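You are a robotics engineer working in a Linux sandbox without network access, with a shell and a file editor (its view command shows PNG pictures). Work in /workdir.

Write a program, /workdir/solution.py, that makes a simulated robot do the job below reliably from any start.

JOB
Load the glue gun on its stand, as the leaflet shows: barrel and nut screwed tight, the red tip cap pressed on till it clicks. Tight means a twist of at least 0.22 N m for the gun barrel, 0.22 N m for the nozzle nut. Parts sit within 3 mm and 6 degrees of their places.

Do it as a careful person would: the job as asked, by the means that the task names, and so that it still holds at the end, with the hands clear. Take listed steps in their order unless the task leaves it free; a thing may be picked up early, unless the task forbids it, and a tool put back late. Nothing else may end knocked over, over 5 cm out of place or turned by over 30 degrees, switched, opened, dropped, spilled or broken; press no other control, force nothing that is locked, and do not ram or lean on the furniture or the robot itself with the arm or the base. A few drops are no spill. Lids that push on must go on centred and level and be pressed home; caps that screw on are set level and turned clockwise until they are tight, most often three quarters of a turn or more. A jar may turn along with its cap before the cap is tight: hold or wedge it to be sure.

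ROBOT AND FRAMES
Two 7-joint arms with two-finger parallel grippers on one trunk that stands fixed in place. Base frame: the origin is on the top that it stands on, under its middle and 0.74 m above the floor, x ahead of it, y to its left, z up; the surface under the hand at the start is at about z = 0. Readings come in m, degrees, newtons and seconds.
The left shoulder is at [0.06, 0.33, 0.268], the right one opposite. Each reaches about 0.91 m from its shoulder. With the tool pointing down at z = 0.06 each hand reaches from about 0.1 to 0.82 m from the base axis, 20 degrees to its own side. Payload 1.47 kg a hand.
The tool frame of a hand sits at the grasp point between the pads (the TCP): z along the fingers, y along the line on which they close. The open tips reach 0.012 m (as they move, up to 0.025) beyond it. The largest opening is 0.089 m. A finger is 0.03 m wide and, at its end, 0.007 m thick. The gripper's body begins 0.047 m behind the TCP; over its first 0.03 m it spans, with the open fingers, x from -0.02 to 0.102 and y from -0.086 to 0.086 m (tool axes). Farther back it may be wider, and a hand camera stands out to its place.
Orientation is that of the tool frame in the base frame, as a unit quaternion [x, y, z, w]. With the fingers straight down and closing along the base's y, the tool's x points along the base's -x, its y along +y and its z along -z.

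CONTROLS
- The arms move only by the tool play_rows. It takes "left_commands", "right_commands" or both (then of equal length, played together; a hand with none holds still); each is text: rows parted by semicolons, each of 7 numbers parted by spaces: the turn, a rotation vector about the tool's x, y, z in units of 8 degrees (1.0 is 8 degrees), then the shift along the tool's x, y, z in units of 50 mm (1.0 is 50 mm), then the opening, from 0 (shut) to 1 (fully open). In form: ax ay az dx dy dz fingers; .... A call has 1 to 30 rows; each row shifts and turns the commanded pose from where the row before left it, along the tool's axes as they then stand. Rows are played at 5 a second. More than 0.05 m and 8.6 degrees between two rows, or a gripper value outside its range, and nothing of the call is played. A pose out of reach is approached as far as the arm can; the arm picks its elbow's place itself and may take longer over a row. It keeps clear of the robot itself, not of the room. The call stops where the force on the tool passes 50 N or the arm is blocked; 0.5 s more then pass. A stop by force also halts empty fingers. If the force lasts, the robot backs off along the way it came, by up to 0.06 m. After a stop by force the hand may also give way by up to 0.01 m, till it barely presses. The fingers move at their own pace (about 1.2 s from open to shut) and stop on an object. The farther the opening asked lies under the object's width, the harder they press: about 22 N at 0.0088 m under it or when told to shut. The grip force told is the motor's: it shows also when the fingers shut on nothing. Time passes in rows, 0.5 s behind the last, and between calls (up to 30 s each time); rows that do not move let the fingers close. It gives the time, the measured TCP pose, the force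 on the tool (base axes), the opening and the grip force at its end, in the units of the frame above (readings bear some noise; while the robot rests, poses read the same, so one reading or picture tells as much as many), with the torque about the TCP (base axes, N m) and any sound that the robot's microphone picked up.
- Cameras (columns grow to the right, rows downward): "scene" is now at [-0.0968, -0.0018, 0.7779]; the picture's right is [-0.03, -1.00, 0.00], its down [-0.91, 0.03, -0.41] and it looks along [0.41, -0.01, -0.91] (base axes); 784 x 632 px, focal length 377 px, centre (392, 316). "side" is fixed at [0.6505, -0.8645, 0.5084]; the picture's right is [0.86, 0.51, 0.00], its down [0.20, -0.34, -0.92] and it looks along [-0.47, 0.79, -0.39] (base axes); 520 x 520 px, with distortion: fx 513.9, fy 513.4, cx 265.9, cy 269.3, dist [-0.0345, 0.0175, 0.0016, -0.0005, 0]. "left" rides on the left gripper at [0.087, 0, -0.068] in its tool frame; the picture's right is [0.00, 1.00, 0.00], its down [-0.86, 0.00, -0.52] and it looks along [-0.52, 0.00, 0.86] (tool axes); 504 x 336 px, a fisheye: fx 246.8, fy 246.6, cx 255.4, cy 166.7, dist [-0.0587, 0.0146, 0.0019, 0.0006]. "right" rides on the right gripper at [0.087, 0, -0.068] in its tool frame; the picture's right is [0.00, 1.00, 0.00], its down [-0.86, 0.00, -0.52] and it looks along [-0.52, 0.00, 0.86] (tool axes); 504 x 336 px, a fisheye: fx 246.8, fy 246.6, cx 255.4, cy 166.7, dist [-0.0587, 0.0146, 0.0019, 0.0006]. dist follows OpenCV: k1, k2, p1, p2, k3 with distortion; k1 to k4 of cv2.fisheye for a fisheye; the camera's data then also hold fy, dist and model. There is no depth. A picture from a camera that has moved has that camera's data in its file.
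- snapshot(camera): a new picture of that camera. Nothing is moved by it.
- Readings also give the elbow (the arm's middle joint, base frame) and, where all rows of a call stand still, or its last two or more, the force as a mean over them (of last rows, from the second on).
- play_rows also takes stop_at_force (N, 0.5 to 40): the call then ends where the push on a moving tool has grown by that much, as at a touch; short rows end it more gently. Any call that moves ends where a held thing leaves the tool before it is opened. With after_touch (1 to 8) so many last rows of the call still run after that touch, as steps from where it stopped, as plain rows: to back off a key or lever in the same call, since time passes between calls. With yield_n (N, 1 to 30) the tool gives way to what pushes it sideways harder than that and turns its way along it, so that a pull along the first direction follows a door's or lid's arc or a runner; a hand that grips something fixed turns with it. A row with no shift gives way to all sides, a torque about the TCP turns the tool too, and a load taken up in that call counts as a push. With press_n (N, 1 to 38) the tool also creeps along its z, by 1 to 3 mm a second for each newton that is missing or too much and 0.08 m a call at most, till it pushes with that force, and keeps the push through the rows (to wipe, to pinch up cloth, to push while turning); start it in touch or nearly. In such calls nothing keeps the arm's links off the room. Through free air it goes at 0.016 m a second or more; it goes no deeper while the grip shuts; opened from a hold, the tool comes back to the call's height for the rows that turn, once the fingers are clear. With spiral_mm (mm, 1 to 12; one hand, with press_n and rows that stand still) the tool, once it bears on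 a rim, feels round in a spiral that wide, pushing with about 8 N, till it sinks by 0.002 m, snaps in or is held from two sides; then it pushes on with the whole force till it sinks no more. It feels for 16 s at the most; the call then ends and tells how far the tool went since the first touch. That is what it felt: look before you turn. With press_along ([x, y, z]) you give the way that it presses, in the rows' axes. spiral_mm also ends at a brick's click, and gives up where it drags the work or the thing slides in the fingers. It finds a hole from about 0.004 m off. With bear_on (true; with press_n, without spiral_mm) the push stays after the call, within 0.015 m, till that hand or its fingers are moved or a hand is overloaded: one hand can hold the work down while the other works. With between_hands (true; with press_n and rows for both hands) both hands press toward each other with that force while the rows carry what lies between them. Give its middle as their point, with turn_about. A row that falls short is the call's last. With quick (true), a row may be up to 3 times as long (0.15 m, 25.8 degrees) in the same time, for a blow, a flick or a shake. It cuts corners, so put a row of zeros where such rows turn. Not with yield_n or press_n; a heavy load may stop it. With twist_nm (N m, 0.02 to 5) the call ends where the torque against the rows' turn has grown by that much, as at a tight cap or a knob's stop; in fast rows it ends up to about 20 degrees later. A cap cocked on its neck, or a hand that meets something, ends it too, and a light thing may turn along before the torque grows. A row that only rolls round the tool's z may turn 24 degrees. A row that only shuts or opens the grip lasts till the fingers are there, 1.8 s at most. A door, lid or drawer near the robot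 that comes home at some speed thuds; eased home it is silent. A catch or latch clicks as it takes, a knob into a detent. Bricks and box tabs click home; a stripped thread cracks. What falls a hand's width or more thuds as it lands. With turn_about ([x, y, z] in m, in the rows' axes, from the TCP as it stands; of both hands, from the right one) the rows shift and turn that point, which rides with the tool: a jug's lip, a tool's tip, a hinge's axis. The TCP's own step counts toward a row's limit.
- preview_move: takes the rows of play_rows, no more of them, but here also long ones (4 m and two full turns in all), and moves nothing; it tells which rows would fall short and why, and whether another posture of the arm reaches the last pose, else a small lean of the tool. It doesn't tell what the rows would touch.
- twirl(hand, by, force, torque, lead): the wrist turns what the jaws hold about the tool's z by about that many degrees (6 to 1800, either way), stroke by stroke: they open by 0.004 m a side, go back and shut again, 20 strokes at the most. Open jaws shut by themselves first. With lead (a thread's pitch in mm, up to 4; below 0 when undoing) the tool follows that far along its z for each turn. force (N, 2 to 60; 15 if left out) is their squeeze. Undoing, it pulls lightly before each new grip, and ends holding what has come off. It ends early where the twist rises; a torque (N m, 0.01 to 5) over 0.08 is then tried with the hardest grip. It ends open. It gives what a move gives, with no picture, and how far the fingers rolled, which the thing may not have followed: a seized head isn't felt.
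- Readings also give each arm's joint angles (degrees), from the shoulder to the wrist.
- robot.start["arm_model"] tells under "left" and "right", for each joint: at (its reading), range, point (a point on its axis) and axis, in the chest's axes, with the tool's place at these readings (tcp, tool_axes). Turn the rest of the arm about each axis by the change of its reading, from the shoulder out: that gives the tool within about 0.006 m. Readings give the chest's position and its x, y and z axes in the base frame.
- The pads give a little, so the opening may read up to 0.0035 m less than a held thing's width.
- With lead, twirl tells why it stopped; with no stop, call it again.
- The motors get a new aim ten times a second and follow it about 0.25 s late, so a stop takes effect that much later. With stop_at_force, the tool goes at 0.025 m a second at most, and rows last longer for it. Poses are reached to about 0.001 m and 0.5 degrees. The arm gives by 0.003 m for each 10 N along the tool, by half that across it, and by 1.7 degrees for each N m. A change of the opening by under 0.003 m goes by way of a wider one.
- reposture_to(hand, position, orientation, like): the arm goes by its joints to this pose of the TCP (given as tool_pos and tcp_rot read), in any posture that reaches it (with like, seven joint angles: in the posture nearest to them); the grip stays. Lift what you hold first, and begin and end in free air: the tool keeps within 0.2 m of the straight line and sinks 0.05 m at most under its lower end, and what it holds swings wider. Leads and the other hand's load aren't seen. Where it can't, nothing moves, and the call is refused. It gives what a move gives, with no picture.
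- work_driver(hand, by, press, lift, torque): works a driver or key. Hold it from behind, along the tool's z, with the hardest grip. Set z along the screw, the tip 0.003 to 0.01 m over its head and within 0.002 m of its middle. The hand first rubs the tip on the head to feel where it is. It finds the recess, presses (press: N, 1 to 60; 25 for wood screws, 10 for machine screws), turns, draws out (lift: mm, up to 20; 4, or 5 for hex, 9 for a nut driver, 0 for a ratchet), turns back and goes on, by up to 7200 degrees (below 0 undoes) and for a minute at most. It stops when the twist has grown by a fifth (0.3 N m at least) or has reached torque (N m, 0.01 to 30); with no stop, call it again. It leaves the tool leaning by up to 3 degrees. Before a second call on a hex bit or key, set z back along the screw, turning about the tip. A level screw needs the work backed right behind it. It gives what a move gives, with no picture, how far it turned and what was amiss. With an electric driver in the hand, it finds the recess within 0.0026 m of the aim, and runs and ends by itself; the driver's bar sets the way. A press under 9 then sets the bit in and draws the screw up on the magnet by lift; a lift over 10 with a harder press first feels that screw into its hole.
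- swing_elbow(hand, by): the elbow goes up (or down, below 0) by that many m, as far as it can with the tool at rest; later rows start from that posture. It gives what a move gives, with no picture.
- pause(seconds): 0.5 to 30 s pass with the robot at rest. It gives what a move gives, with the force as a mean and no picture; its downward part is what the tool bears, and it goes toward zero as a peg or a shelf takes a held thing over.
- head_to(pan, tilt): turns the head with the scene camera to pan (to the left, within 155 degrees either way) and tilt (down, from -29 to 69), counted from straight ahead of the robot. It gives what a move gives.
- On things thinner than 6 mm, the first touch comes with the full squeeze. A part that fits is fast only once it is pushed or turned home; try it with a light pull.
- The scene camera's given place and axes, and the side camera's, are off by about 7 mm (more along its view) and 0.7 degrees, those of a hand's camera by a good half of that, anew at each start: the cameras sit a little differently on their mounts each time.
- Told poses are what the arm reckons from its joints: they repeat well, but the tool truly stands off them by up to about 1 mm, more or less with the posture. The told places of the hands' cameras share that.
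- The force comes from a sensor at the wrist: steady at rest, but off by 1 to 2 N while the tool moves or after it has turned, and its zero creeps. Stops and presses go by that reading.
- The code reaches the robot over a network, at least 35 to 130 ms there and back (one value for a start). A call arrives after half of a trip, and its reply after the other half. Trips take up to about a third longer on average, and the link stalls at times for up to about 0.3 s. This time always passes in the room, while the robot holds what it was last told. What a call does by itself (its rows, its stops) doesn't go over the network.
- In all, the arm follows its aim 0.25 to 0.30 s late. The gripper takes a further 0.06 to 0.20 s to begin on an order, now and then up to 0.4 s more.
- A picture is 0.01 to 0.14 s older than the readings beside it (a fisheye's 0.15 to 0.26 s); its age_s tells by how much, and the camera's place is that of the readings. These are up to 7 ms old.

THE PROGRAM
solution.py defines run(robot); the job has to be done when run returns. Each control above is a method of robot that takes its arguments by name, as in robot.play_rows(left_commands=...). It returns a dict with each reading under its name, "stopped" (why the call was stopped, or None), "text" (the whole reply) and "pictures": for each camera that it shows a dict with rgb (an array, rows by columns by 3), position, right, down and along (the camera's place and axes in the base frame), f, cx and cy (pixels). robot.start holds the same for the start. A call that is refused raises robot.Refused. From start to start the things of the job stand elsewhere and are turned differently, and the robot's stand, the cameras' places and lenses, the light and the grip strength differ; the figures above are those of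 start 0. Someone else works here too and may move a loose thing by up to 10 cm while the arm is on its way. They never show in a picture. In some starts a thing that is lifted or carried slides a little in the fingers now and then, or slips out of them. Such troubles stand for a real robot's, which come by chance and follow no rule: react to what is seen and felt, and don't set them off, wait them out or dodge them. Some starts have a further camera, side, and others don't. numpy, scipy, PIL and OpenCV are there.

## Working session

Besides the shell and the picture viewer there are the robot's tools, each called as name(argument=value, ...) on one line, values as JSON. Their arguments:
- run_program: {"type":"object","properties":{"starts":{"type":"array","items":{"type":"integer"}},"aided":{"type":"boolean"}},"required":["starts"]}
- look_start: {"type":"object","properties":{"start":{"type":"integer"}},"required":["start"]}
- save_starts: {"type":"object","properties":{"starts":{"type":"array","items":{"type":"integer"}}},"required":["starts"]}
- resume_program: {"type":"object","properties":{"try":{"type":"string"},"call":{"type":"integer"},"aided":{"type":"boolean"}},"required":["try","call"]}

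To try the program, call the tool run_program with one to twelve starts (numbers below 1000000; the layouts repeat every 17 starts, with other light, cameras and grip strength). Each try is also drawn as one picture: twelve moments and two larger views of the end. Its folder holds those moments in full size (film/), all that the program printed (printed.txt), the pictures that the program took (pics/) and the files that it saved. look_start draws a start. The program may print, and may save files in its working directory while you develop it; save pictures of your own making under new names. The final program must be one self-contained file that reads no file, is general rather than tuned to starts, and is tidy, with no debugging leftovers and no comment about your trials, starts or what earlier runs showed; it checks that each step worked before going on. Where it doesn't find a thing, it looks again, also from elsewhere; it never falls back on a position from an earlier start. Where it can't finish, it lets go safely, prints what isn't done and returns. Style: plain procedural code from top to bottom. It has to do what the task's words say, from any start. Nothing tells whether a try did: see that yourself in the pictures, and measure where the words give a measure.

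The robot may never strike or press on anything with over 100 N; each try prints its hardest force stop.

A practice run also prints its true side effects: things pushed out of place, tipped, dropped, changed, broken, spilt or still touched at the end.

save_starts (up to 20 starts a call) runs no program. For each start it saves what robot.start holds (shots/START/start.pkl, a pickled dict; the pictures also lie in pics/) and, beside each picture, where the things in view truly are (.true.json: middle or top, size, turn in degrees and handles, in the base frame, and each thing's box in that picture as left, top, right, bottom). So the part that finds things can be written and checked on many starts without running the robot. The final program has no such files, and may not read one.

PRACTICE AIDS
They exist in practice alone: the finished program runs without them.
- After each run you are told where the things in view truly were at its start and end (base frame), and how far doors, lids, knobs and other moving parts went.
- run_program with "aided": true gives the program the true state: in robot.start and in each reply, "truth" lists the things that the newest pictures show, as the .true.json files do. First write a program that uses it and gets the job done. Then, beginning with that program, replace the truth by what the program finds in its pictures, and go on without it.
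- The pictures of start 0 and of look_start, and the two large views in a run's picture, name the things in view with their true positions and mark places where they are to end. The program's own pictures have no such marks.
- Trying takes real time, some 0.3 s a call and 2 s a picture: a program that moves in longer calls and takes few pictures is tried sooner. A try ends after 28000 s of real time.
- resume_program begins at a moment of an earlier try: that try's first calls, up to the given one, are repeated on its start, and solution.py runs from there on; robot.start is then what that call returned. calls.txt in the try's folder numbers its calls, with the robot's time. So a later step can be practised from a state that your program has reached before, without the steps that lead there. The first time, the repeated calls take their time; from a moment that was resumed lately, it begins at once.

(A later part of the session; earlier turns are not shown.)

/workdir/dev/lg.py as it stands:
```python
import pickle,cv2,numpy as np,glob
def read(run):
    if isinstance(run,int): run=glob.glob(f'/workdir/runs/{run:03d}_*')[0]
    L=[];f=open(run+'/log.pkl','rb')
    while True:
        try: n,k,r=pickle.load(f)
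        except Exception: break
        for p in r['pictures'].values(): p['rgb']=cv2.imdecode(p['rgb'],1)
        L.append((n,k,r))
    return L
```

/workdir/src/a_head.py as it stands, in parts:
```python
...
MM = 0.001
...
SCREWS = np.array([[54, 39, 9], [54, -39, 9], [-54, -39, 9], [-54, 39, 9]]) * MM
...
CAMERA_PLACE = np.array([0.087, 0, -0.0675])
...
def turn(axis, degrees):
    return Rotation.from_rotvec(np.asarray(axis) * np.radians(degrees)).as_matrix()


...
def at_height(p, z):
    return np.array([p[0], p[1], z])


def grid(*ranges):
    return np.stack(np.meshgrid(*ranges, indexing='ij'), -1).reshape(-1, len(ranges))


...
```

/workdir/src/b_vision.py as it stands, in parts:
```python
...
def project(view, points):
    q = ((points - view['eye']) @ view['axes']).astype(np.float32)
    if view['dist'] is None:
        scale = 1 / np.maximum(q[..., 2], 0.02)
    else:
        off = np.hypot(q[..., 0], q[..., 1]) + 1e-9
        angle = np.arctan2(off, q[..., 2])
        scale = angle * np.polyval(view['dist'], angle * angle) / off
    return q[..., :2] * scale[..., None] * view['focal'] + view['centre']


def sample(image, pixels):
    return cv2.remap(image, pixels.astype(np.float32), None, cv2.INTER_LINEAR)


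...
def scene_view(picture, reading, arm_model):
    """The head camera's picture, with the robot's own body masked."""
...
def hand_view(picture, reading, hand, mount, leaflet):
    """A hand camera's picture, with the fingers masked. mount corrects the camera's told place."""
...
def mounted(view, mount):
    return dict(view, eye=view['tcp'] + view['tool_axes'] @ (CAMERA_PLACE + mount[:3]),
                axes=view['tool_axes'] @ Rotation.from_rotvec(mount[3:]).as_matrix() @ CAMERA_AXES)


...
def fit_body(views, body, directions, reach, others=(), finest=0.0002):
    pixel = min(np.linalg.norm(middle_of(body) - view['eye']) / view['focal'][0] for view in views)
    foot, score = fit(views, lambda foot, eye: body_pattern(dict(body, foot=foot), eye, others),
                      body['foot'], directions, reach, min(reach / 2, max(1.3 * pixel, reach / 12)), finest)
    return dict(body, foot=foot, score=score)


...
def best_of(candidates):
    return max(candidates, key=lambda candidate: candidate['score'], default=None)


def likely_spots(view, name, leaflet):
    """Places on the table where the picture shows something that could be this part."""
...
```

View /tmp/m.png

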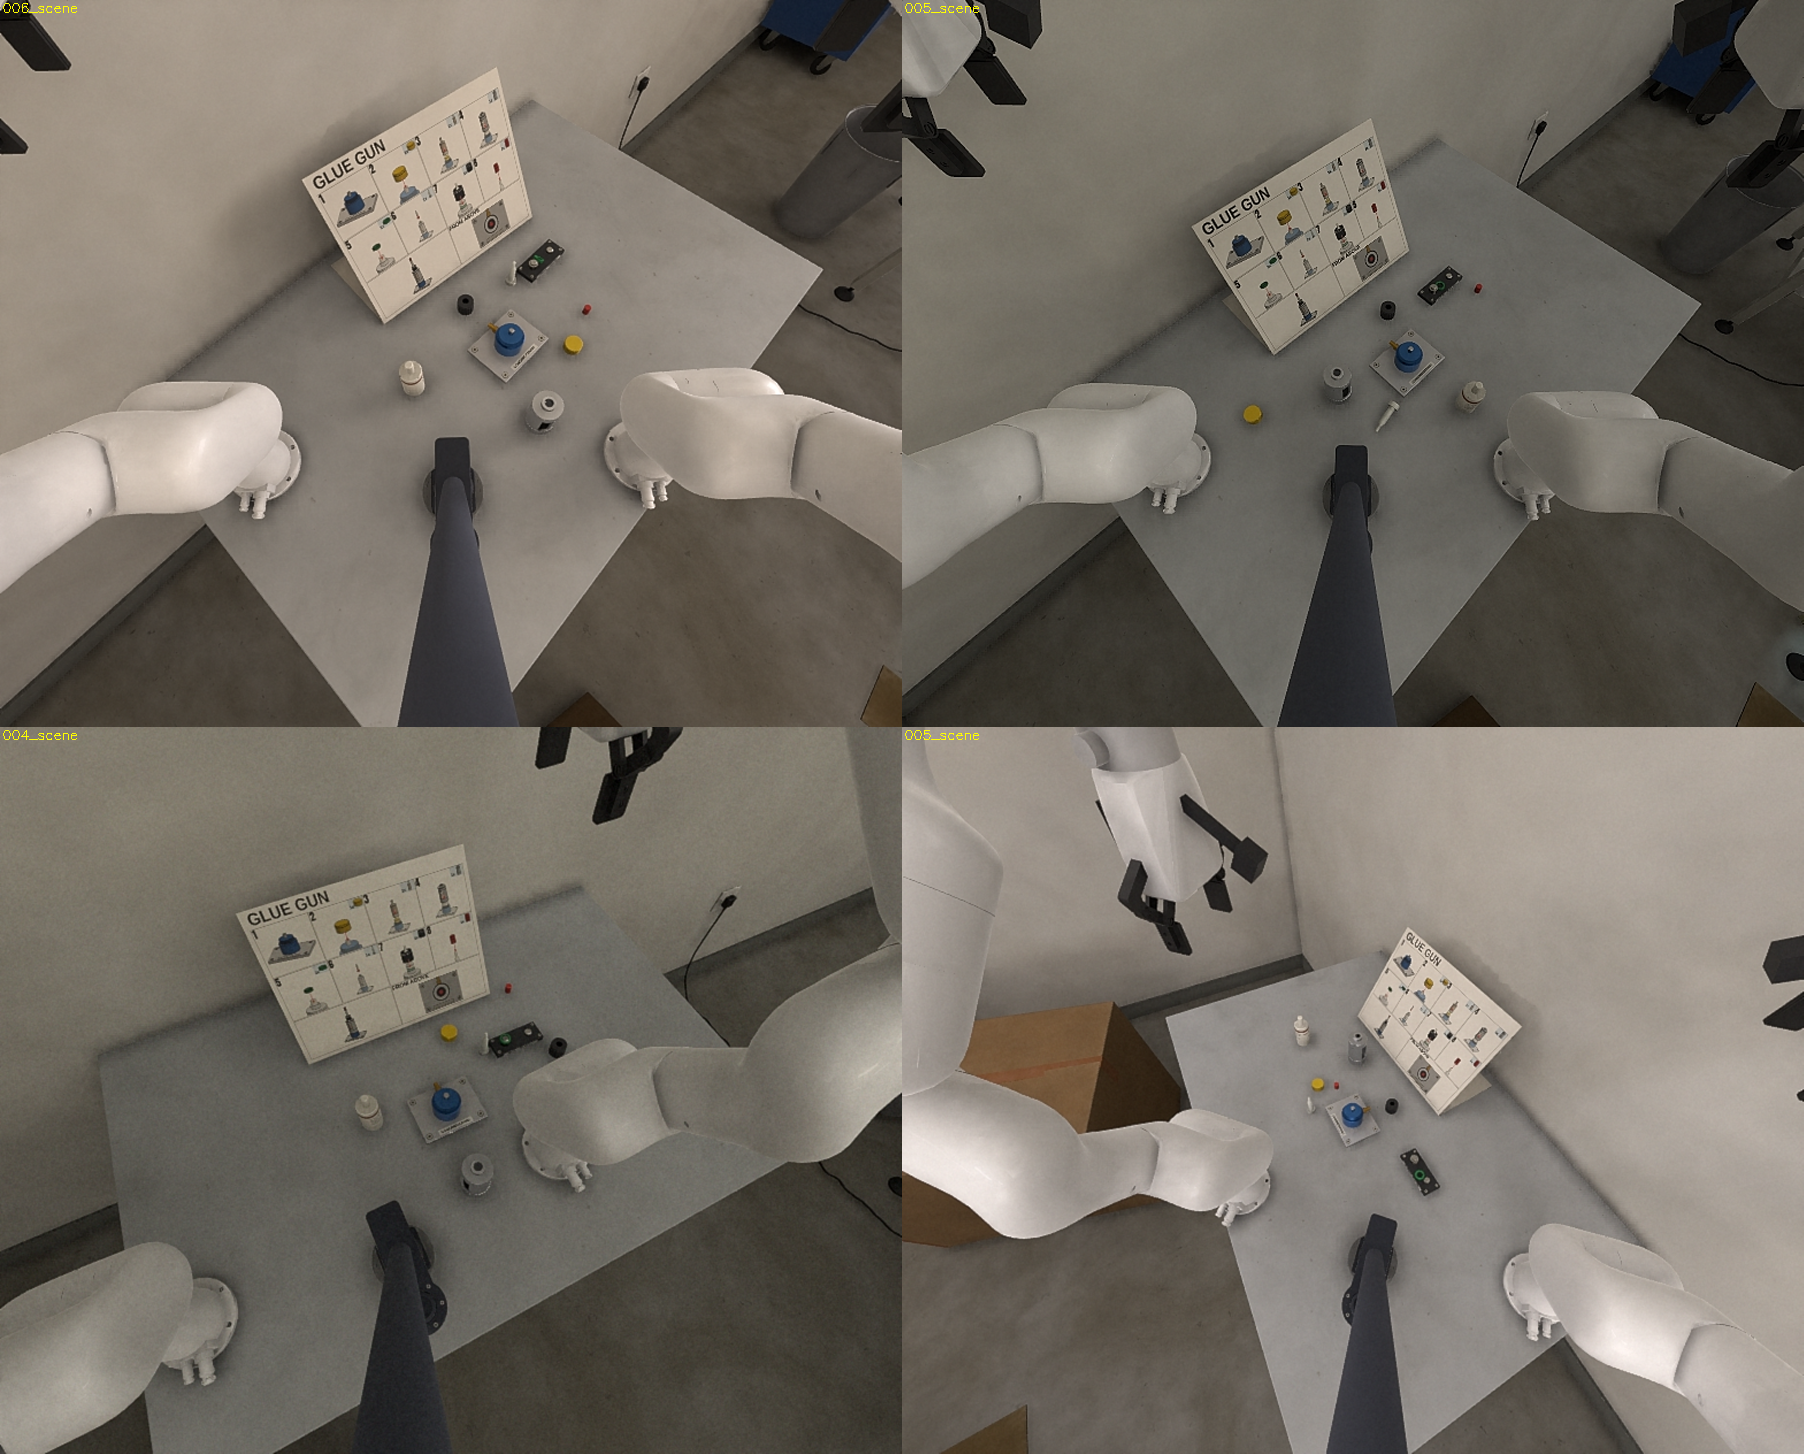

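View /tmp/m2.png

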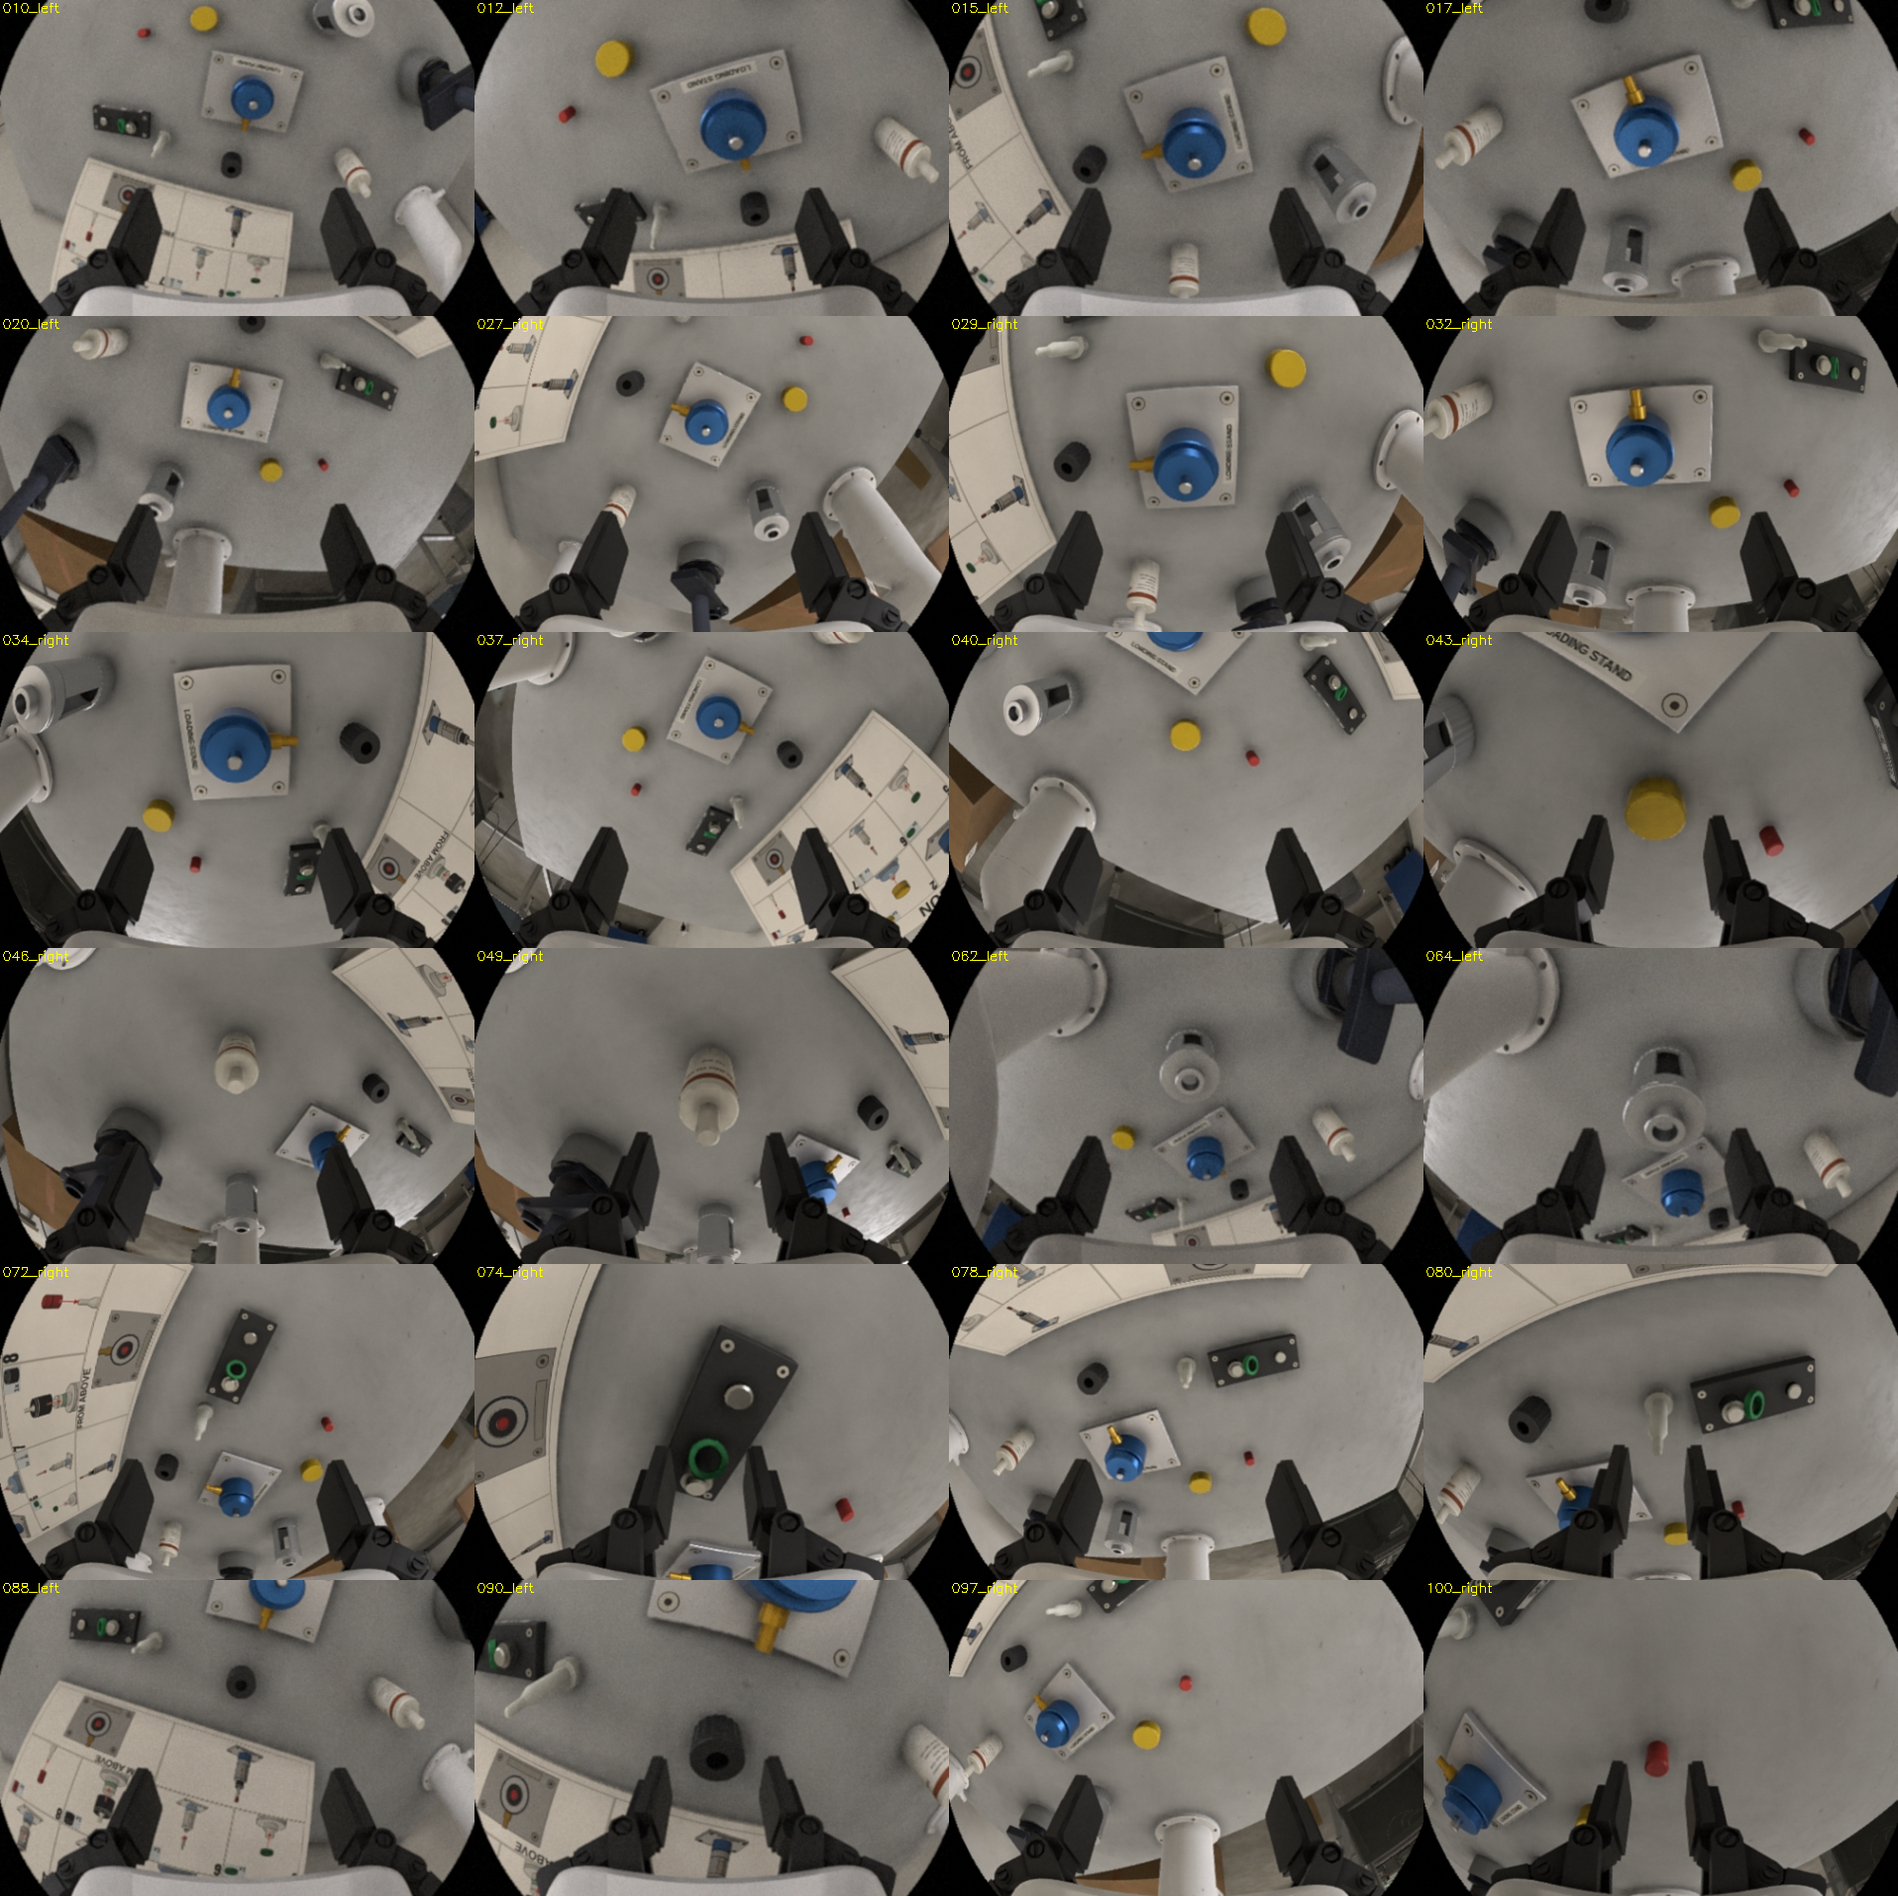

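```bash
cd /workdir && cat > dev/off.py <<'EOF'
import sys,pickle,json,glob,os,time
sys.path.insert(0,'/workdir/dev')
from lg import read
for f in ('a_head','b_vision','b2_find'):
    if os.path.exists(f'/workdir/src/{f}.py'): exec(compile(open(f'/workdir/src/{f}.py').read(),f'/workdir/src/{f}.py','exec'))
np.set_printoptions(precision=2,suppress=True,linewidth=200)
cv2.setNumThreads(1)
NM={'disc':'pusher disc','cartridge':'short glue cartridge','barrel':'gun barrel','seal':'neck seal','nozzle':'bead nozzle','nut':'nozzle nut','cap':'tip cap'}
def shots(run):
    L=read(run if isinstance(run,int) else '/workdir/runs/'+run.split('/')[-1]); now=L[0][2]; out=[]; T={t['name']:t for t in now.get('truth',[])}
    for i,(n,k,r) in enumerate(L[1:],1):
        if 'left_tool_pos' in r: now=r
        T=dict(T,**{t['name']:t for t in r.get('truth',[])})
        if n=='snapshot': out.append(dict(i=i,cam=k['camera'],pic=r['pictures'][k['camera']],now=now,T=T))
    return L[0][2],out
def true_leaflet(T):
    t=T['leaflet']; return dict(yaw=t['yaw'],foot=at_height(t['centre'],0)-0.085*turn(Z,t['yaw'])[:,1])
def draw(view,pats,sc=2,box=None):
    im=cv2.resize(view['rgb'].astype(np.uint8)[...,::-1],None,fx=sc,fy=sc,interpolation=cv2.INTER_CUBIC)
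    for p in pats:
        P=p['points'] if isinstance(p,dict) else p
        for u in (project(view,P)+.5)*sc-.5: cv2.circle(im,tuple(int(round(a)) for a in u),1 if sc>2 else 0,(0,255,0),-1)
    if box is not None:
        c,h=box; u=((project(view,c[None])[0]+.5)*sc); im=cv2.getRectSubPix(im,(2*h*sc,2*h*sc),(round(float(u[0]))+.5,round(float(u[1]))+.5))
    return im
def mont(ims,cols,out='/tmp/m.png'):
    H=max(i.shape[0] for i in ims);W=max(i.shape[1] for i in ims)
    M=np.zeros((H*(-(-len(ims)//cols)),W*cols,3),np.uint8)
    for k,i in enumerate(ims): M[k//cols*H:k//cols*H+i.shape[0],k%cols*W:k%cols*W+i.shape[1]]=i
    cv2.imwrite(out,M)
EOF
cat > src/b2_find.py <<'EOF'


# ---------------------------------------------------------------- calibrating on the stand

def screw_map(view, place, reach, step):
    """How much each spot round a place looks like a screw head: a dark socket in a bright ring."""
    span = np.arange(-round(reach / step), round(reach / step) + 1) * step
    spots = (place + grid(span, span, [0])).reshape(len(span), len(span), 3)
    pixels = project(view, spots)
    light = sample(view['light'], pixels)
    socket = cv2.GaussianBlur(light, (0, 0), 1.9 * MM / step) - cv2.GaussianBlur(light, (0, 0), 1.1 * MM / step)
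    return spots, socket * cv2.erode(sample(view['free'], pixels), np.ones((9, 9)))


def calibrate(views, stand):
    """Finds the camera's mounting error and the gun's axis from the stand's four screws."""
    maps = [screw_map(view, fit_body([view], dict(name='stand', foot=stand, axis=Z), [X, Y], 0.03)['foot']
                      + SCREWS[0, 2] * Z, 0.08, MM / 2) for view in views]
    shifts = grid(np.arange(-8, 9), np.arange(-8, 9))

    def scores_at(yaw):
        cells = (160 + (SCREWS @ turn(Z, yaw).T)[:, :2] * 2 / MM + shifts[:, None]).round().astype(int)
        return np.array([socket[cells[..., 0], cells[..., 1]].sum(axis=1) for _, socket in maps])

    yaw = max(np.arange(0, 180, 0.5), key=lambda yaw: scores_at(yaw).max(axis=1).sum())
    sightings = []
    for view, (spots, _), best in zip(views, maps, scores_at(yaw).argmax(axis=1)):
        for screw in SCREWS:
            near, socket = screw_map(view, spots[tuple(160 + shifts[best])] + turn(Z, yaw) @ screw, 0.009, MM / 10)
            near, socket = near[65:-65, 65:-65].reshape(-1, 3), socket[65:-65, 65:-65].ravel()
            if socket.max() > 0.01:
                sightings.append((view, screw, project(view, near[socket.argmax()])))

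    def misses(x):
        seen = [project(mounted(view, x[:6]), x[6:9] + turn(Z, x[9]) @ screw) - pixel for view, screw, pixel in sightings]
        return np.concatenate([*seen, x[:3] / 0.02, x[3:6] / 0.04, x[8:9] / 0.002])

    result = least_squares(misses, np.r_[np.zeros(6), stand, yaw], loss='soft_l1', f_scale=0.3, x_scale='jac')
    return result.x, result.fun, len(sightings)
EOF
sed -i "s/    q = ((points - view\['eye'\]) @ view\['axes'\]).astype(np.float32)/    q = (points - view['eye']) @ view['axes']/" src/b_vision.py
cat > dev/t2.py <<'EOF'
from off import *
for run in sys.argv[1:]:
    st,S=shots(run); T=S[-1]['T']; L=true_leaflet(T)
    v=scene_view(S[0]['pic'],S[0]['now'],st['arm_model'])
    stand=best_of([fit_body([v],dict(name='stand',foot=p,axis=Z),[X,Y],0.03) for p in likely_spots(v,'stand',L)])['foot']
    M={}
    for G in (S[1:6],S[6:11]):
        h=G[0]['cam']; t0=time.time()
        V=[hand_view(s['pic'],s['now'],h,np.zeros(6),L) for s in G]
        x,f,n=calibrate(V,stand); M[h]=x[:6]
        print(run,h,n,'rms %.3f max %.2f'%(np.sqrt(np.mean(f[:2*n]**2)),abs(f).max()),x[:3]*1000,np.degrees(x[3:6]),x[6:9]*1000,'%.1f %.1fs'%(x[9],time.time()-t0))
    for k,n in enumerate(NM):
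        o=''
        for s in S[11+2*k:13+2*k]:
            h=s['cam']; V=hand_view(s['pic'],s['now'],h,M[h],L); t=T[NM[n]]; f=at_height(t['centre'],t['foot_top_z'][0])
            b=fit_body([V],dict(name=n,foot=f,axis=Z),[X,Y],0.01)
            o+=f"  {h} {(b['foot']-f)[:2]*1000} tool {(V['tool_axes'].T@(b['foot']-f))[:2]*1000} {b['score']:.2f}"
        print('   ',n,o)
EOF
cd dev && python3 t2.py 008_start0 008_start8 008_start14 008_start16
```

```text
008_start0 left 18 rms 1.965 max 4.78 [-3.56 -0.23  8.79] [ 0.08 -0.76 -0.02] [ 281.09 -114.83    0.04] 135.9 0.5s
008_start0 right 19 rms 1.539 max 6.45 [-4.75  3.98  4.52] [ 0.18 -0.08 -0.03] [ 281.04 -114.82    0.02] 135.1 0.5s
    disc   right [-0.78  0.63] tool [ 0.52 -0.85] 1.19  right [0.   0.74] tool [ 0.74 -0.09] 0.89
    cartridge   right [-0.27 -0.27] tool [-0.34 -0.16] 0.67  right [-0.1  -0.79] tool [-0.78  0.17] 0.48
    barrel   left [-7.35  3.02] tool [6.87 4.  ] 0.37  left [-5.84  0.97] tool [5.65 1.77] 0.31
    seal   right [-0.61  0.31] tool [-0.68 -0.06] 1.05  right [-3.7  1.2] tool [-3.89  0.25] 0.77
    nozzle   right [-1.28 -0.43] tool [-1.33 -0.23] 0.60  right [0.37 0.28] tool [ 0.46 -0.07] 0.44
    nut   left [ 0.6 -0.6] tool [ 0.22 -0.82] 0.80  left [-6.39 -6.39] tool [8.72 2.36] 0.65
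    cap   right [0.16 0.63] tool [ 0.26 -0.59] 0.95  right [0.37 0.56] tool [ 0.46 -0.48] 0.86
008_start8 right 20 rms 0.406 max 1.06 [-1.47 -3.59  6.43] [-0.54 -0.05  0.01] [309.69 142.6    0.04] 44.7 0.5s
008_start8 left 18 rms 2.357 max 6.53 [ 1.95 -1.02  5.2 ] [ 0.41 -0.55  0.04] [310.   142.76   0.04] 45.4 0.5s
    disc   left [ 1.57 -0.94] tool [ 1.83 -0.01] 1.12  left [ 4.72 -5.09] tool [6.67 1.92] 0.83
    cartridge   left [ 0.13 -1.07] tool [0.04 1.08] 0.54  left [ 0.1  -0.91] tool [0.02 0.92] 0.40
    barrel   left [ 0.14 -0.54] tool [0.28 0.48] 0.45  left [ 1.72 -2.42] tool [2.34 1.82] 0.39
    seal   left [ 0.77 -2.01] tool [2.15 0.02] 1.02  left [ 0.74 -4.26] tool [4.23 0.88] 0.86
    nozzle   left [ 1.44 -0.29] tool [ 1.46 -0.14] 0.23  left [ 1.3  -1.21] tool [1.59 0.78] 0.13
    nut   left [-0.15 -0.93] tool [0.63 0.7 ] 0.91  left [ 1.2  -5.83] tool [5.3  2.72] 0.73
    cap   left [ 0.94 -0.47] tool [0.7  0.78] 0.99  left [2.22 0.46] tool [2.24 0.37] 0.68
008_start14 left 20 rms 0.898 max 3.80 [-7.52 -0.84 11.46] [-0.53  0.17  0.  ] [ 281.21 -114.34    0.06] 134.3 0.6s
008_start14 right 19 rms 1.978 max 4.59 [-1.24 -0.84  3.63] [-0.14  0.32  0.06] [ 280.92 -115.22    0.03] 135.5 0.4s
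    disc   right [ 1.73 -0.79] tool [1.74 0.78] 1.09  right [8.52 1.2 ] tool [ 8.51 -1.26] 0.80
    cartridge   right [-0.13  0.13] tool [-0.02 -0.19] 0.65  right [0.1 0.3] tool [ 0.27 -0.18] 0.50
    barrel   right [6.73 7.67] tool [9.66 3.29] 0.40  right [-1.1 -1.8] tool [-2.08 -0.33] 0.38
    seal   right [1.38 0.15] tool [1.36 0.28] 1.04  right [4.07 1.57] tool [ 4.36 -0.23] 0.82
    nozzle   right [-8.65  6.26] tool [ 8.87 -5.95] 0.27  right [-3.89  1.57] tool [ 2.82 -3.11] 0.19
    nut   right [ 0.31 -0.31] tool [0.2  0.38] 0.86  right [5.83 2.78] tool [ 6.39 -0.96] 0.73
    cap   right [0.16 0.47] tool [ 0.21 -0.45] 0.96  right [6.57 0.  ] tool [6.54 0.72] 0.73
008_start16 left 15 rms 1.764 max 6.88 [ 0.99 -4.49  1.11] [-0.38 -0.13  0.06] [ 217.5  -179.88    0.01] 89.8 0.5s
008_start16 right 18 rms 0.357 max 0.90 [0.83 0.67 6.12] [ 0.16 -0.52 -0.03] [ 217.93 -179.72    0.02] 90.2 0.5s
    disc   right [0.63 0.16] tool [0.5 0.4] 1.12  right [1.3 1.3] tool [1.82 0.25] 0.82
    cartridge   right [0.4  0.27] tool [0.45 0.18] 0.63  right [0.6 0.2] tool [0.51 0.38] 0.62
    barrel   right [0.  1.6] tool [ 1.6  -0.05] 0.54  right [-0.8   4.08] tool [ 4.05 -0.93] 0.40
    seal   right [-0.44 -0.88] tool [0.92 0.36] 0.99  right [-0.74 -3.52] tool [3.57 0.4 ] 0.86
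    nozzle   right [-0.43  0.29] tool [ 0.25 -0.45] 0.41  right [0.37 1.85] tool [1.88 0.22] 0.27
    nut   right [-0.31 -0.15] tool [-0.18  0.29] 0.90  right [ 4.63 -2.22] tool [ 5.1  -0.63] 0.74
    cap   right [-0.31 -0.62] tool [0.65 0.25] 1.02  right [-0.74 -2.13] tool [2.19 0.53] 0.83
```

```bash
cd /workdir/dev && cat > t3.py <<'EOF'
from off import *
ims=[]
for run in sys.argv[1:]:
    st,S=shots(run); T=S[-1]['T']; L=true_leaflet(T)
    v=scene_view(S[0]['pic'],S[0]['now'],st['arm_model'])
    stand=best_of([fit_body([v],dict(name='stand',foot=p,axis=Z),[X,Y],0.03) for p in likely_spots(v,'stand',L)])['foot']
    stand=np.array([.281,-.1148,0])
    for s in S[1:11]:
        V=hand_view(s['pic'],s['now'],s['cam'],np.zeros(6),L)
        b=fit_body([V], dict(name='stand', foot=stand, axis=Z), [X, Y], 0.03);print(b,s['pic']['age_s'],s['now']['time'],(V['tool_axes'].T@(s['pic']['position']-V['tcp']))*1000)
        sp,so=screw_map(V,stand+.009*Z,.08,.0005)
        im=sample(V['rgb'],project(V,sp)).astype(np.uint8)[...,::-1].copy()
        for c in SCREWS@turn(Z,135).T*2000+160: cv2.circle(im,(int(c[1]),int(c[0])),1,(0,255,0))
        ims+=[im,cv2.cvtColor(np.clip(so*1000+60,0,255).astype(np.uint8),8)]
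mont(ims,6)
EOF
python3 t3.py 008_start0
```

```text
{'name': 'stand', 'foot': array([ 0.28, -0.12,  0.  ]), 'axis': array([0., 0., 1.]), 'score': np.float64(0.8618140310426899)} 0.236 16.6 [ 86.6   0.9 -66.8]
{'name': 'stand', 'foot': array([ 0.28, -0.12,  0.  ]), 'axis': array([0., 0., 1.]), 'score': np.float64(0.7772164043680744)} 0.254 21.5 [ 86.96   0.9  -66.73]
{'name': 'stand', 'foot': array([ 0.28, -0.12,  0.  ]), 'axis': array([0., 0., 1.]), 'score': np.float64(0.737854886616998)} 0.231 25.2 [ 85.9    0.3  -66.71]
{'name': 'stand', 'foot': array([ 0.29, -0.11,  0.  ]), 'axis': array([0., 0., 1.]), 'score': np.float64(0.7081462809685459)} 0.231 28.9 [ 86.54  -0.83 -67.  ]
{'name': 'stand', 'foot': array([ 0.28, -0.11,  0.  ]), 'axis': array([0., 0., 1.]), 'score': np.float64(0.8738866029066152)} 0.243 33.0 [ 87.16  -1.04 -66.77]
{'name': 'stand', 'foot': array([ 0.29, -0.11,  0.  ]), 'axis': array([0., 0., 1.]), 'score': np.float64(0.9932925824035557)} 0.183 45.8 [ 87.26  -0.24 -67.79]
{'name': 'stand', 'foot': array([ 0.29, -0.11,  0.  ]), 'axis': array([0., 0., 1.]), 'score': np.float64(0.9815348713004123)} 0.215 49.9 [ 87.5    0.01 -67.43]
{'name': 'stand', 'foot': array([ 0.28, -0.11,  0.  ]), 'axis': array([0., 0., 1.]), 'score': np.float64(0.8816991579922511)} 0.182 53.6 [ 86.99   0.94 -67.59]
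{'name': 'stand', 'foot': array([ 0.28, -0.11,  0.  ]), 'axis': array([0., 0., 1.]), 'score': np.float64(0.9664328445035925)} 0.202 57.4 [ 85.62   0.58 -67.76]
{'name': 'stand', 'foot': array([ 0.28, -0.12,  0.  ]), 'axis': array([0., 0., 1.]), 'score': np.float64(1.0508475856791495)} 0.19 61.5 [ 85.66  -0.11 -67.75]
```

View /tmp/m.png

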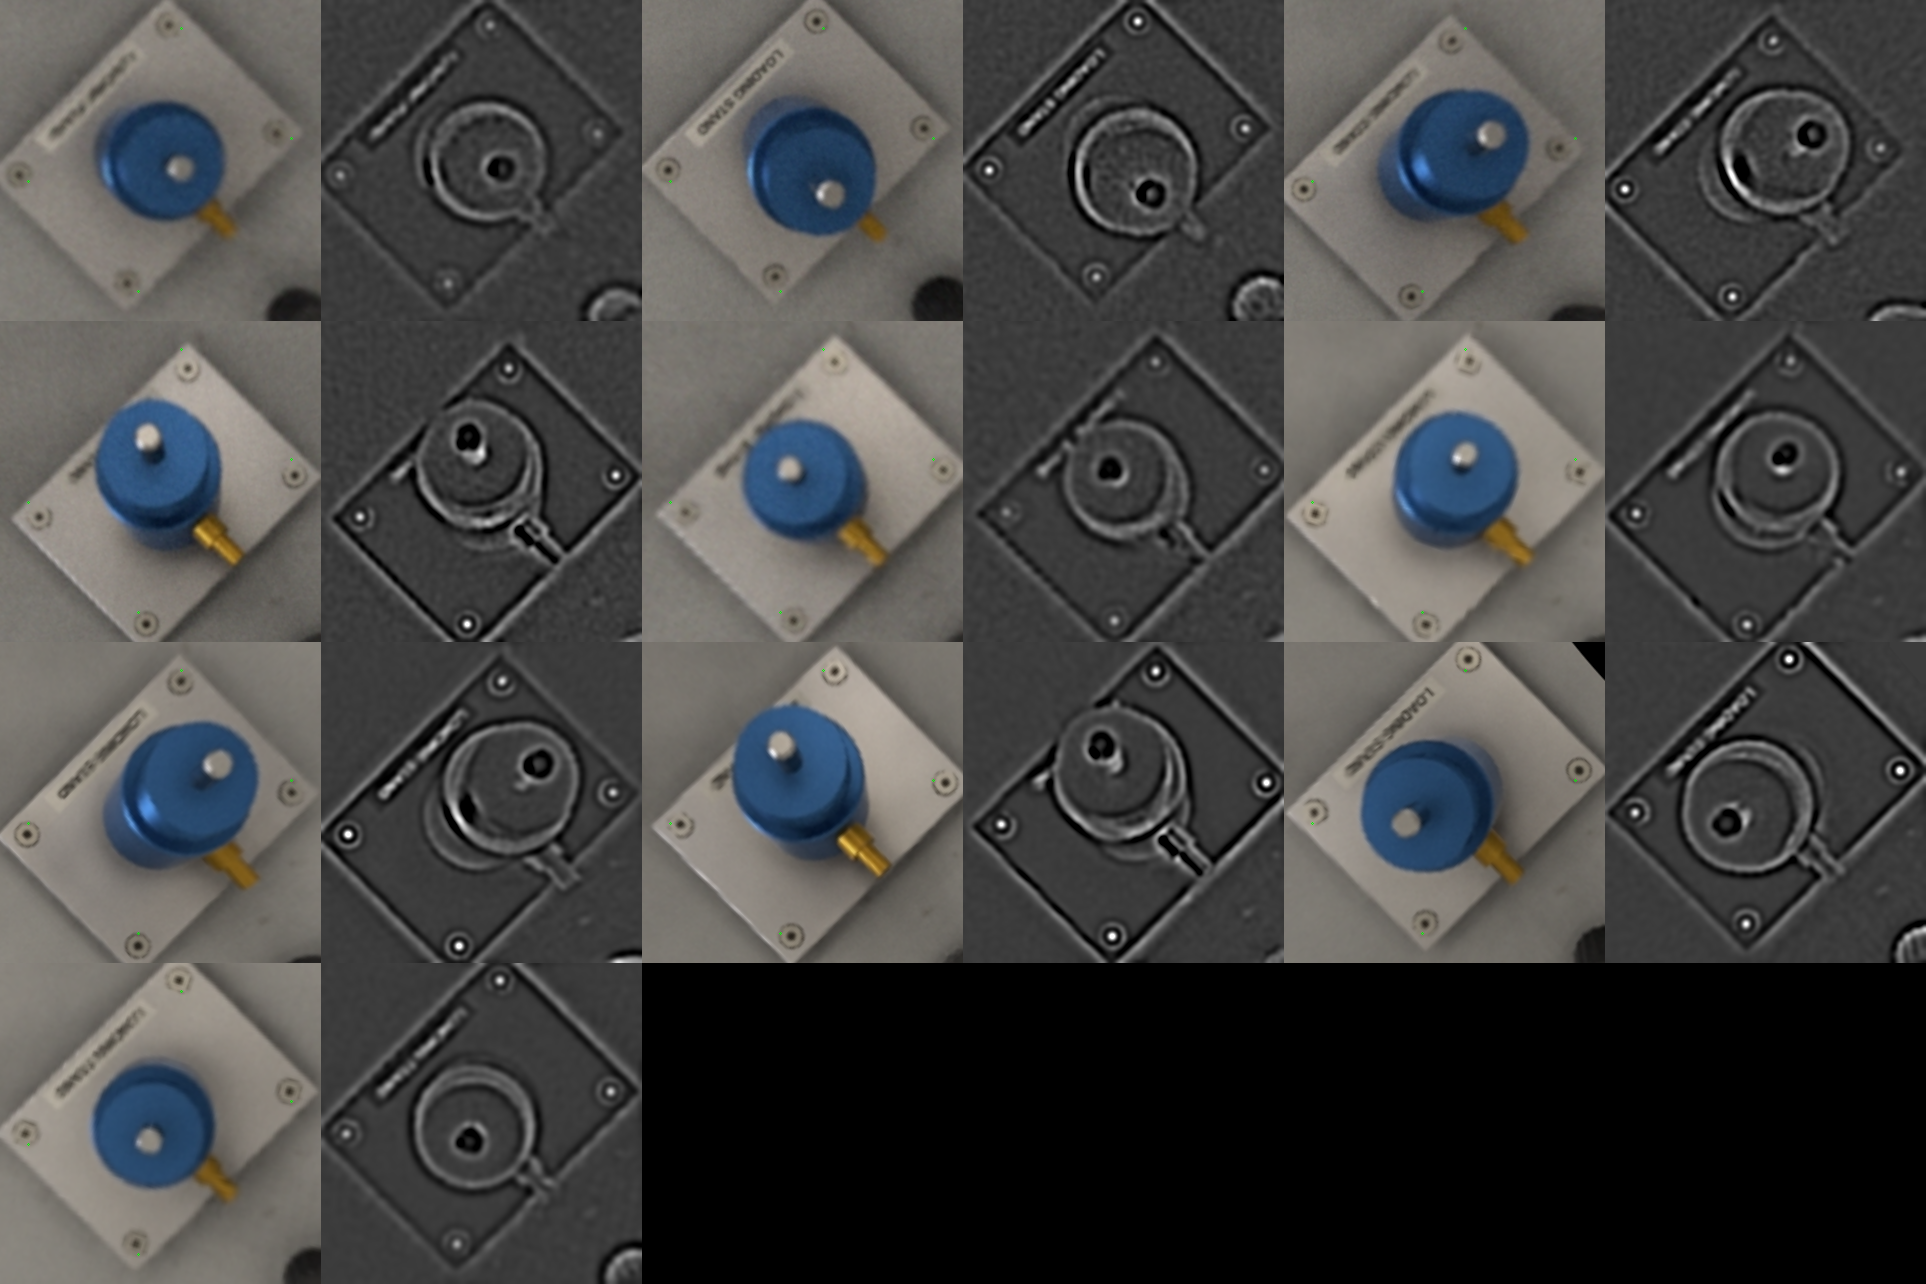

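```bash
cd /workdir/dev && cat > t4.py <<'EOF'
from off import *
def sight(views,stand):
    maps = [screw_map(view, stand + SCREWS[0, 2] * Z, 0.1, MM / 2) for view in views]
    shifts = grid(np.arange(-50, 51,2), np.arange(-50, 51,2))
    wide=[cv2.dilate(s,np.ones((9,9))) for _,s in maps]
    def scores_at(yaw):
        cells = (200 + (SC @ turn(Z, yaw).T)[:, :2] * 2 / MM + shifts[:, None]).round().astype(int)
        return np.array([np.sort(socket[cells[..., 0], cells[..., 1]],axis=1)[:,:2].sum(axis=1) for socket in wide])
    yaw = max(np.arange(0, 180, 1), key=lambda yaw: scores_at(yaw).max(axis=1).sum())
    sightings = []
    for view, (spots, _), best in zip(views, maps, scores_at(yaw).argmax(axis=1)):
        for screw in SC:
            near, socket = screw_map(view, at_height(spots[tuple(200 + shifts[best])],0) + turn(Z, yaw) @ screw, 0.011, MM / 10)
            near, socket = near[65:-65, 65:-65].reshape(-1, 3), socket[65:-65, 65:-65].ravel()
            if socket.max() > 0.01:
                sightings.append((view, np.sign(screw), project(view, near[socket.argmax()])))
    return sightings,yaw
SC=np.sign(SCREWS)*[.055,.04,.009]
ALL=[]
for run in sys.argv[1:]:
    st,S=shots(run); T=S[-1]['T']; L=true_leaflet(T)
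    v=scene_view(S[0]['pic'],S[0]['now'],st['arm_model'])
    stand=best_of([fit_body([v],dict(name='stand',foot=p,axis=Z),[X,Y],0.03) for p in likely_spots(v,'stand',L)])['foot']
    for G in (S[1:6],S[6:11]):
        h=G[0]['cam']
        V=[dict(hand_view(s['pic'],s['now'],h,np.zeros(6),L),pos=np.array(s['pic']['position']),R=Rotation.from_quat(s['now'][h+'_tcp_rot']).as_matrix()) for s in G]
        si,yaw=sight(V,stand)
        for mode in (0,1,2):
          def vv(v): return v if mode==0 else dict(v,tcp=v['pos']-v['tool_axes']@CAMERA_PLACE) if mode==1 else dict(v,tool_axes=v['R'])
          def misses(x):
            seen = [project(mounted(vv(view), x[:6]), x[6:9] + turn(Z, x[9]) @ (screw*[x[10],x[11],0])) - pixel for view, screw, pixel in si]
            return np.concatenate([*seen, x[:3] / 0.02, x[3:6] / 0.04, (x[8:9]-.009) / 0.002])
          r = least_squares(misses, np.r_[np.zeros(6), stand, yaw,.055,.04], loss='soft_l1', f_scale=0.3, x_scale='jac');x=r.x;f=r.fun[:2*len(si)]
          print(run,h,mode,len(si),'med %.3f rms %.3f max %.2f'%(np.median(abs(f)),np.sqrt(np.mean(f**2)),abs(f).max()),x[:3]*1000,np.degrees(x[3:6]),x[6:9]*1000,'%.1f'%x[9],x[10:]*1000)
EOF
python3 t4.py 008_start0 008_start8 008_start14 008_start16
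```

```text
008_start0 left 0 20 med 0.085 rms 0.127 max 0.32 [-4.32 -0.17 -3.71] [-0.02 -0.32 -0.01] [ 281.7  -114.54    8.98] 135.1 [53.66 38.77]
008_start0 left 1 20 med 0.064 rms 0.102 max 0.23 [-3.82 -0.38 -4.31] [-0.07 -0.39 -0.  ] [ 281.07 -113.87    8.97] 135.0 [53.68 38.79]
008_start0 left 2 20 med 0.071 rms 0.099 max 0.23 [-4.07 -0.14 -4.83] [-0.   -0.29  0.01] [ 281.6  -114.2     8.96] 135.0 [53.94 38.96]
008_start0 right 0 20 med 0.098 rms 0.156 max 0.42 [-3.98  3.83  1.95] [ 0.11 -0.22 -0.04] [ 281.09 -114.73    9.01] 134.9 [53.99 38.96]
008_start0 right 1 20 med 0.063 rms 0.124 max 0.46 [-3.27  2.83  1.06] [-0.08 -0.19 -0.1 ] [ 281.85 -115.08    9.01] 134.9 [54.21 39.14]
008_start0 right 2 20 med 0.111 rms 0.148 max 0.36 [-3.41  3.82  1.72] [ 0.15 -0.3  -0.09] [ 281.16 -114.41    9.01] 135.0 [54.11 39.03]
008_start8 right 0 20 med 0.120 rms 0.180 max 0.47 [-1.51 -2.84  4.86] [-0.4  -0.03 -0.01] [309.63 142.6    9.04] 44.7 [54.03 39.05]
008_start8 right 1 20 med 0.102 rms 0.178 max 0.51 [-1.24 -2.14  5.31] [-0.26  0.01  0.02] [310.69 142.35   9.03] 44.7 [53.91 38.99]
008_start8 right 2 20 med 0.164 rms 0.231 max 0.48 [-1.59 -2.93  5.1 ] [-0.43 -0.05 -0.  ] [309.4  143.21   9.04] 44.8 [53.95 38.98]
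008_start8 left 0 20 med 0.121 rms 0.193 max 0.50 [ 3.81 -2.    0.02] [ 0.2  -0.81  0.11] [310.01 142.54   8.99] 45.0 [54.01 38.98]
008_start8 left 1 20 med 0.147 rms 0.201 max 0.44 [ 4.38 -2.05 -0.84] [ 0.2  -0.82  0.09] [309.37 142.58   8.99] 45.0 [54.07 39.03]
008_start8 left 2 20 med 0.115 rms 0.166 max 0.40 [ 3.28 -2.58  0.56] [ 0.08 -0.74  0.08] [309.77 142.99   9.  ] 45.1 [53.83 38.87]
008_start14 left 0 20 med 0.071 rms 0.110 max 0.24 [-6.62  0.27 12.32] [-0.19 -0.11 -0.05] [ 281.36 -114.36    9.06] 134.6 [54.05 39.  ]
008_start14 left 1 20 med 0.067 rms 0.084 max 0.25 [-6.23  0.42 11.99] [-0.16 -0.15 -0.02] [ 280.69 -113.63    9.05] 134.6 [54.02 38.97]
008_start14 left 2 20 med 0.062 rms 0.088 max 0.22 [-6.81 -0.24 12.12] [-0.34 -0.03  0.  ] [ 281.28 -114.58    9.06] 134.5 [54.07 39.01]
008_start14 right 0 20 med 0.067 rms 0.106 max 0.23 [ 0.34 -1.67 -4.67] [-0.34  0.16 -0.  ] [ 281.11 -114.86    8.97] 135.3 [53.9 38.9]
008_start14 right 1 20 med 0.064 rms 0.101 max 0.33 [ 0.98 -1.74 -4.16] [-0.33  0.12 -0.01] [ 281.83 -114.97    8.96] 135.3 [53.83 38.86]
008_start14 right 2 20 med 0.076 rms 0.104 max 0.20 [ 0.61 -1.39 -4.75] [-0.28  0.11 -0.02] [ 281.19 -115.17    8.97] 135.3 [53.95 38.94]
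008_start16 left 0 20 med 0.075 rms 0.120 max 0.33 [ 2.02 -3.48 -2.71] [-0.23 -0.3   0.04] [ 217.44 -180.      8.98] 89.9 [53.89 38.93]
008_start16 left 1 20 med 0.122 rms 0.178 max 0.36 [ 1.92 -3.35 -3.2 ] [-0.18 -0.18  0.06] [ 216.89 -179.42    8.98] 89.9 [53.83 38.92]
008_start16 left 2 20 med 0.108 rms 0.201 max 0.52 [ 1.76 -3.75 -2.02] [-0.29 -0.27  0.05] [ 217.69 -179.8     8.99] 89.8 [53.7 38.8]
008_start16 right 0 20 med 0.142 rms 0.177 max 0.44 [-0.02  0.18  3.2 ] [ 0.04 -0.32  0.01] [ 217.83 -179.76    9.01] 90.1 [53.72 38.82]
008_start16 right 1 20 med 0.094 rms 0.125 max 0.31 [0.47 0.27 3.  ] [ 0.09 -0.29 -0.05] [ 218.43 -180.19    9.02] 90.2 [53.77 38.86]
008_start16 right 2 20 med 0.096 rms 0.144 max 0.41 [0.22 0.44 3.3 ] [ 0.14 -0.39 -0.07] [ 218.   -179.57    9.02] 90.2 [53.73 38.82]
```

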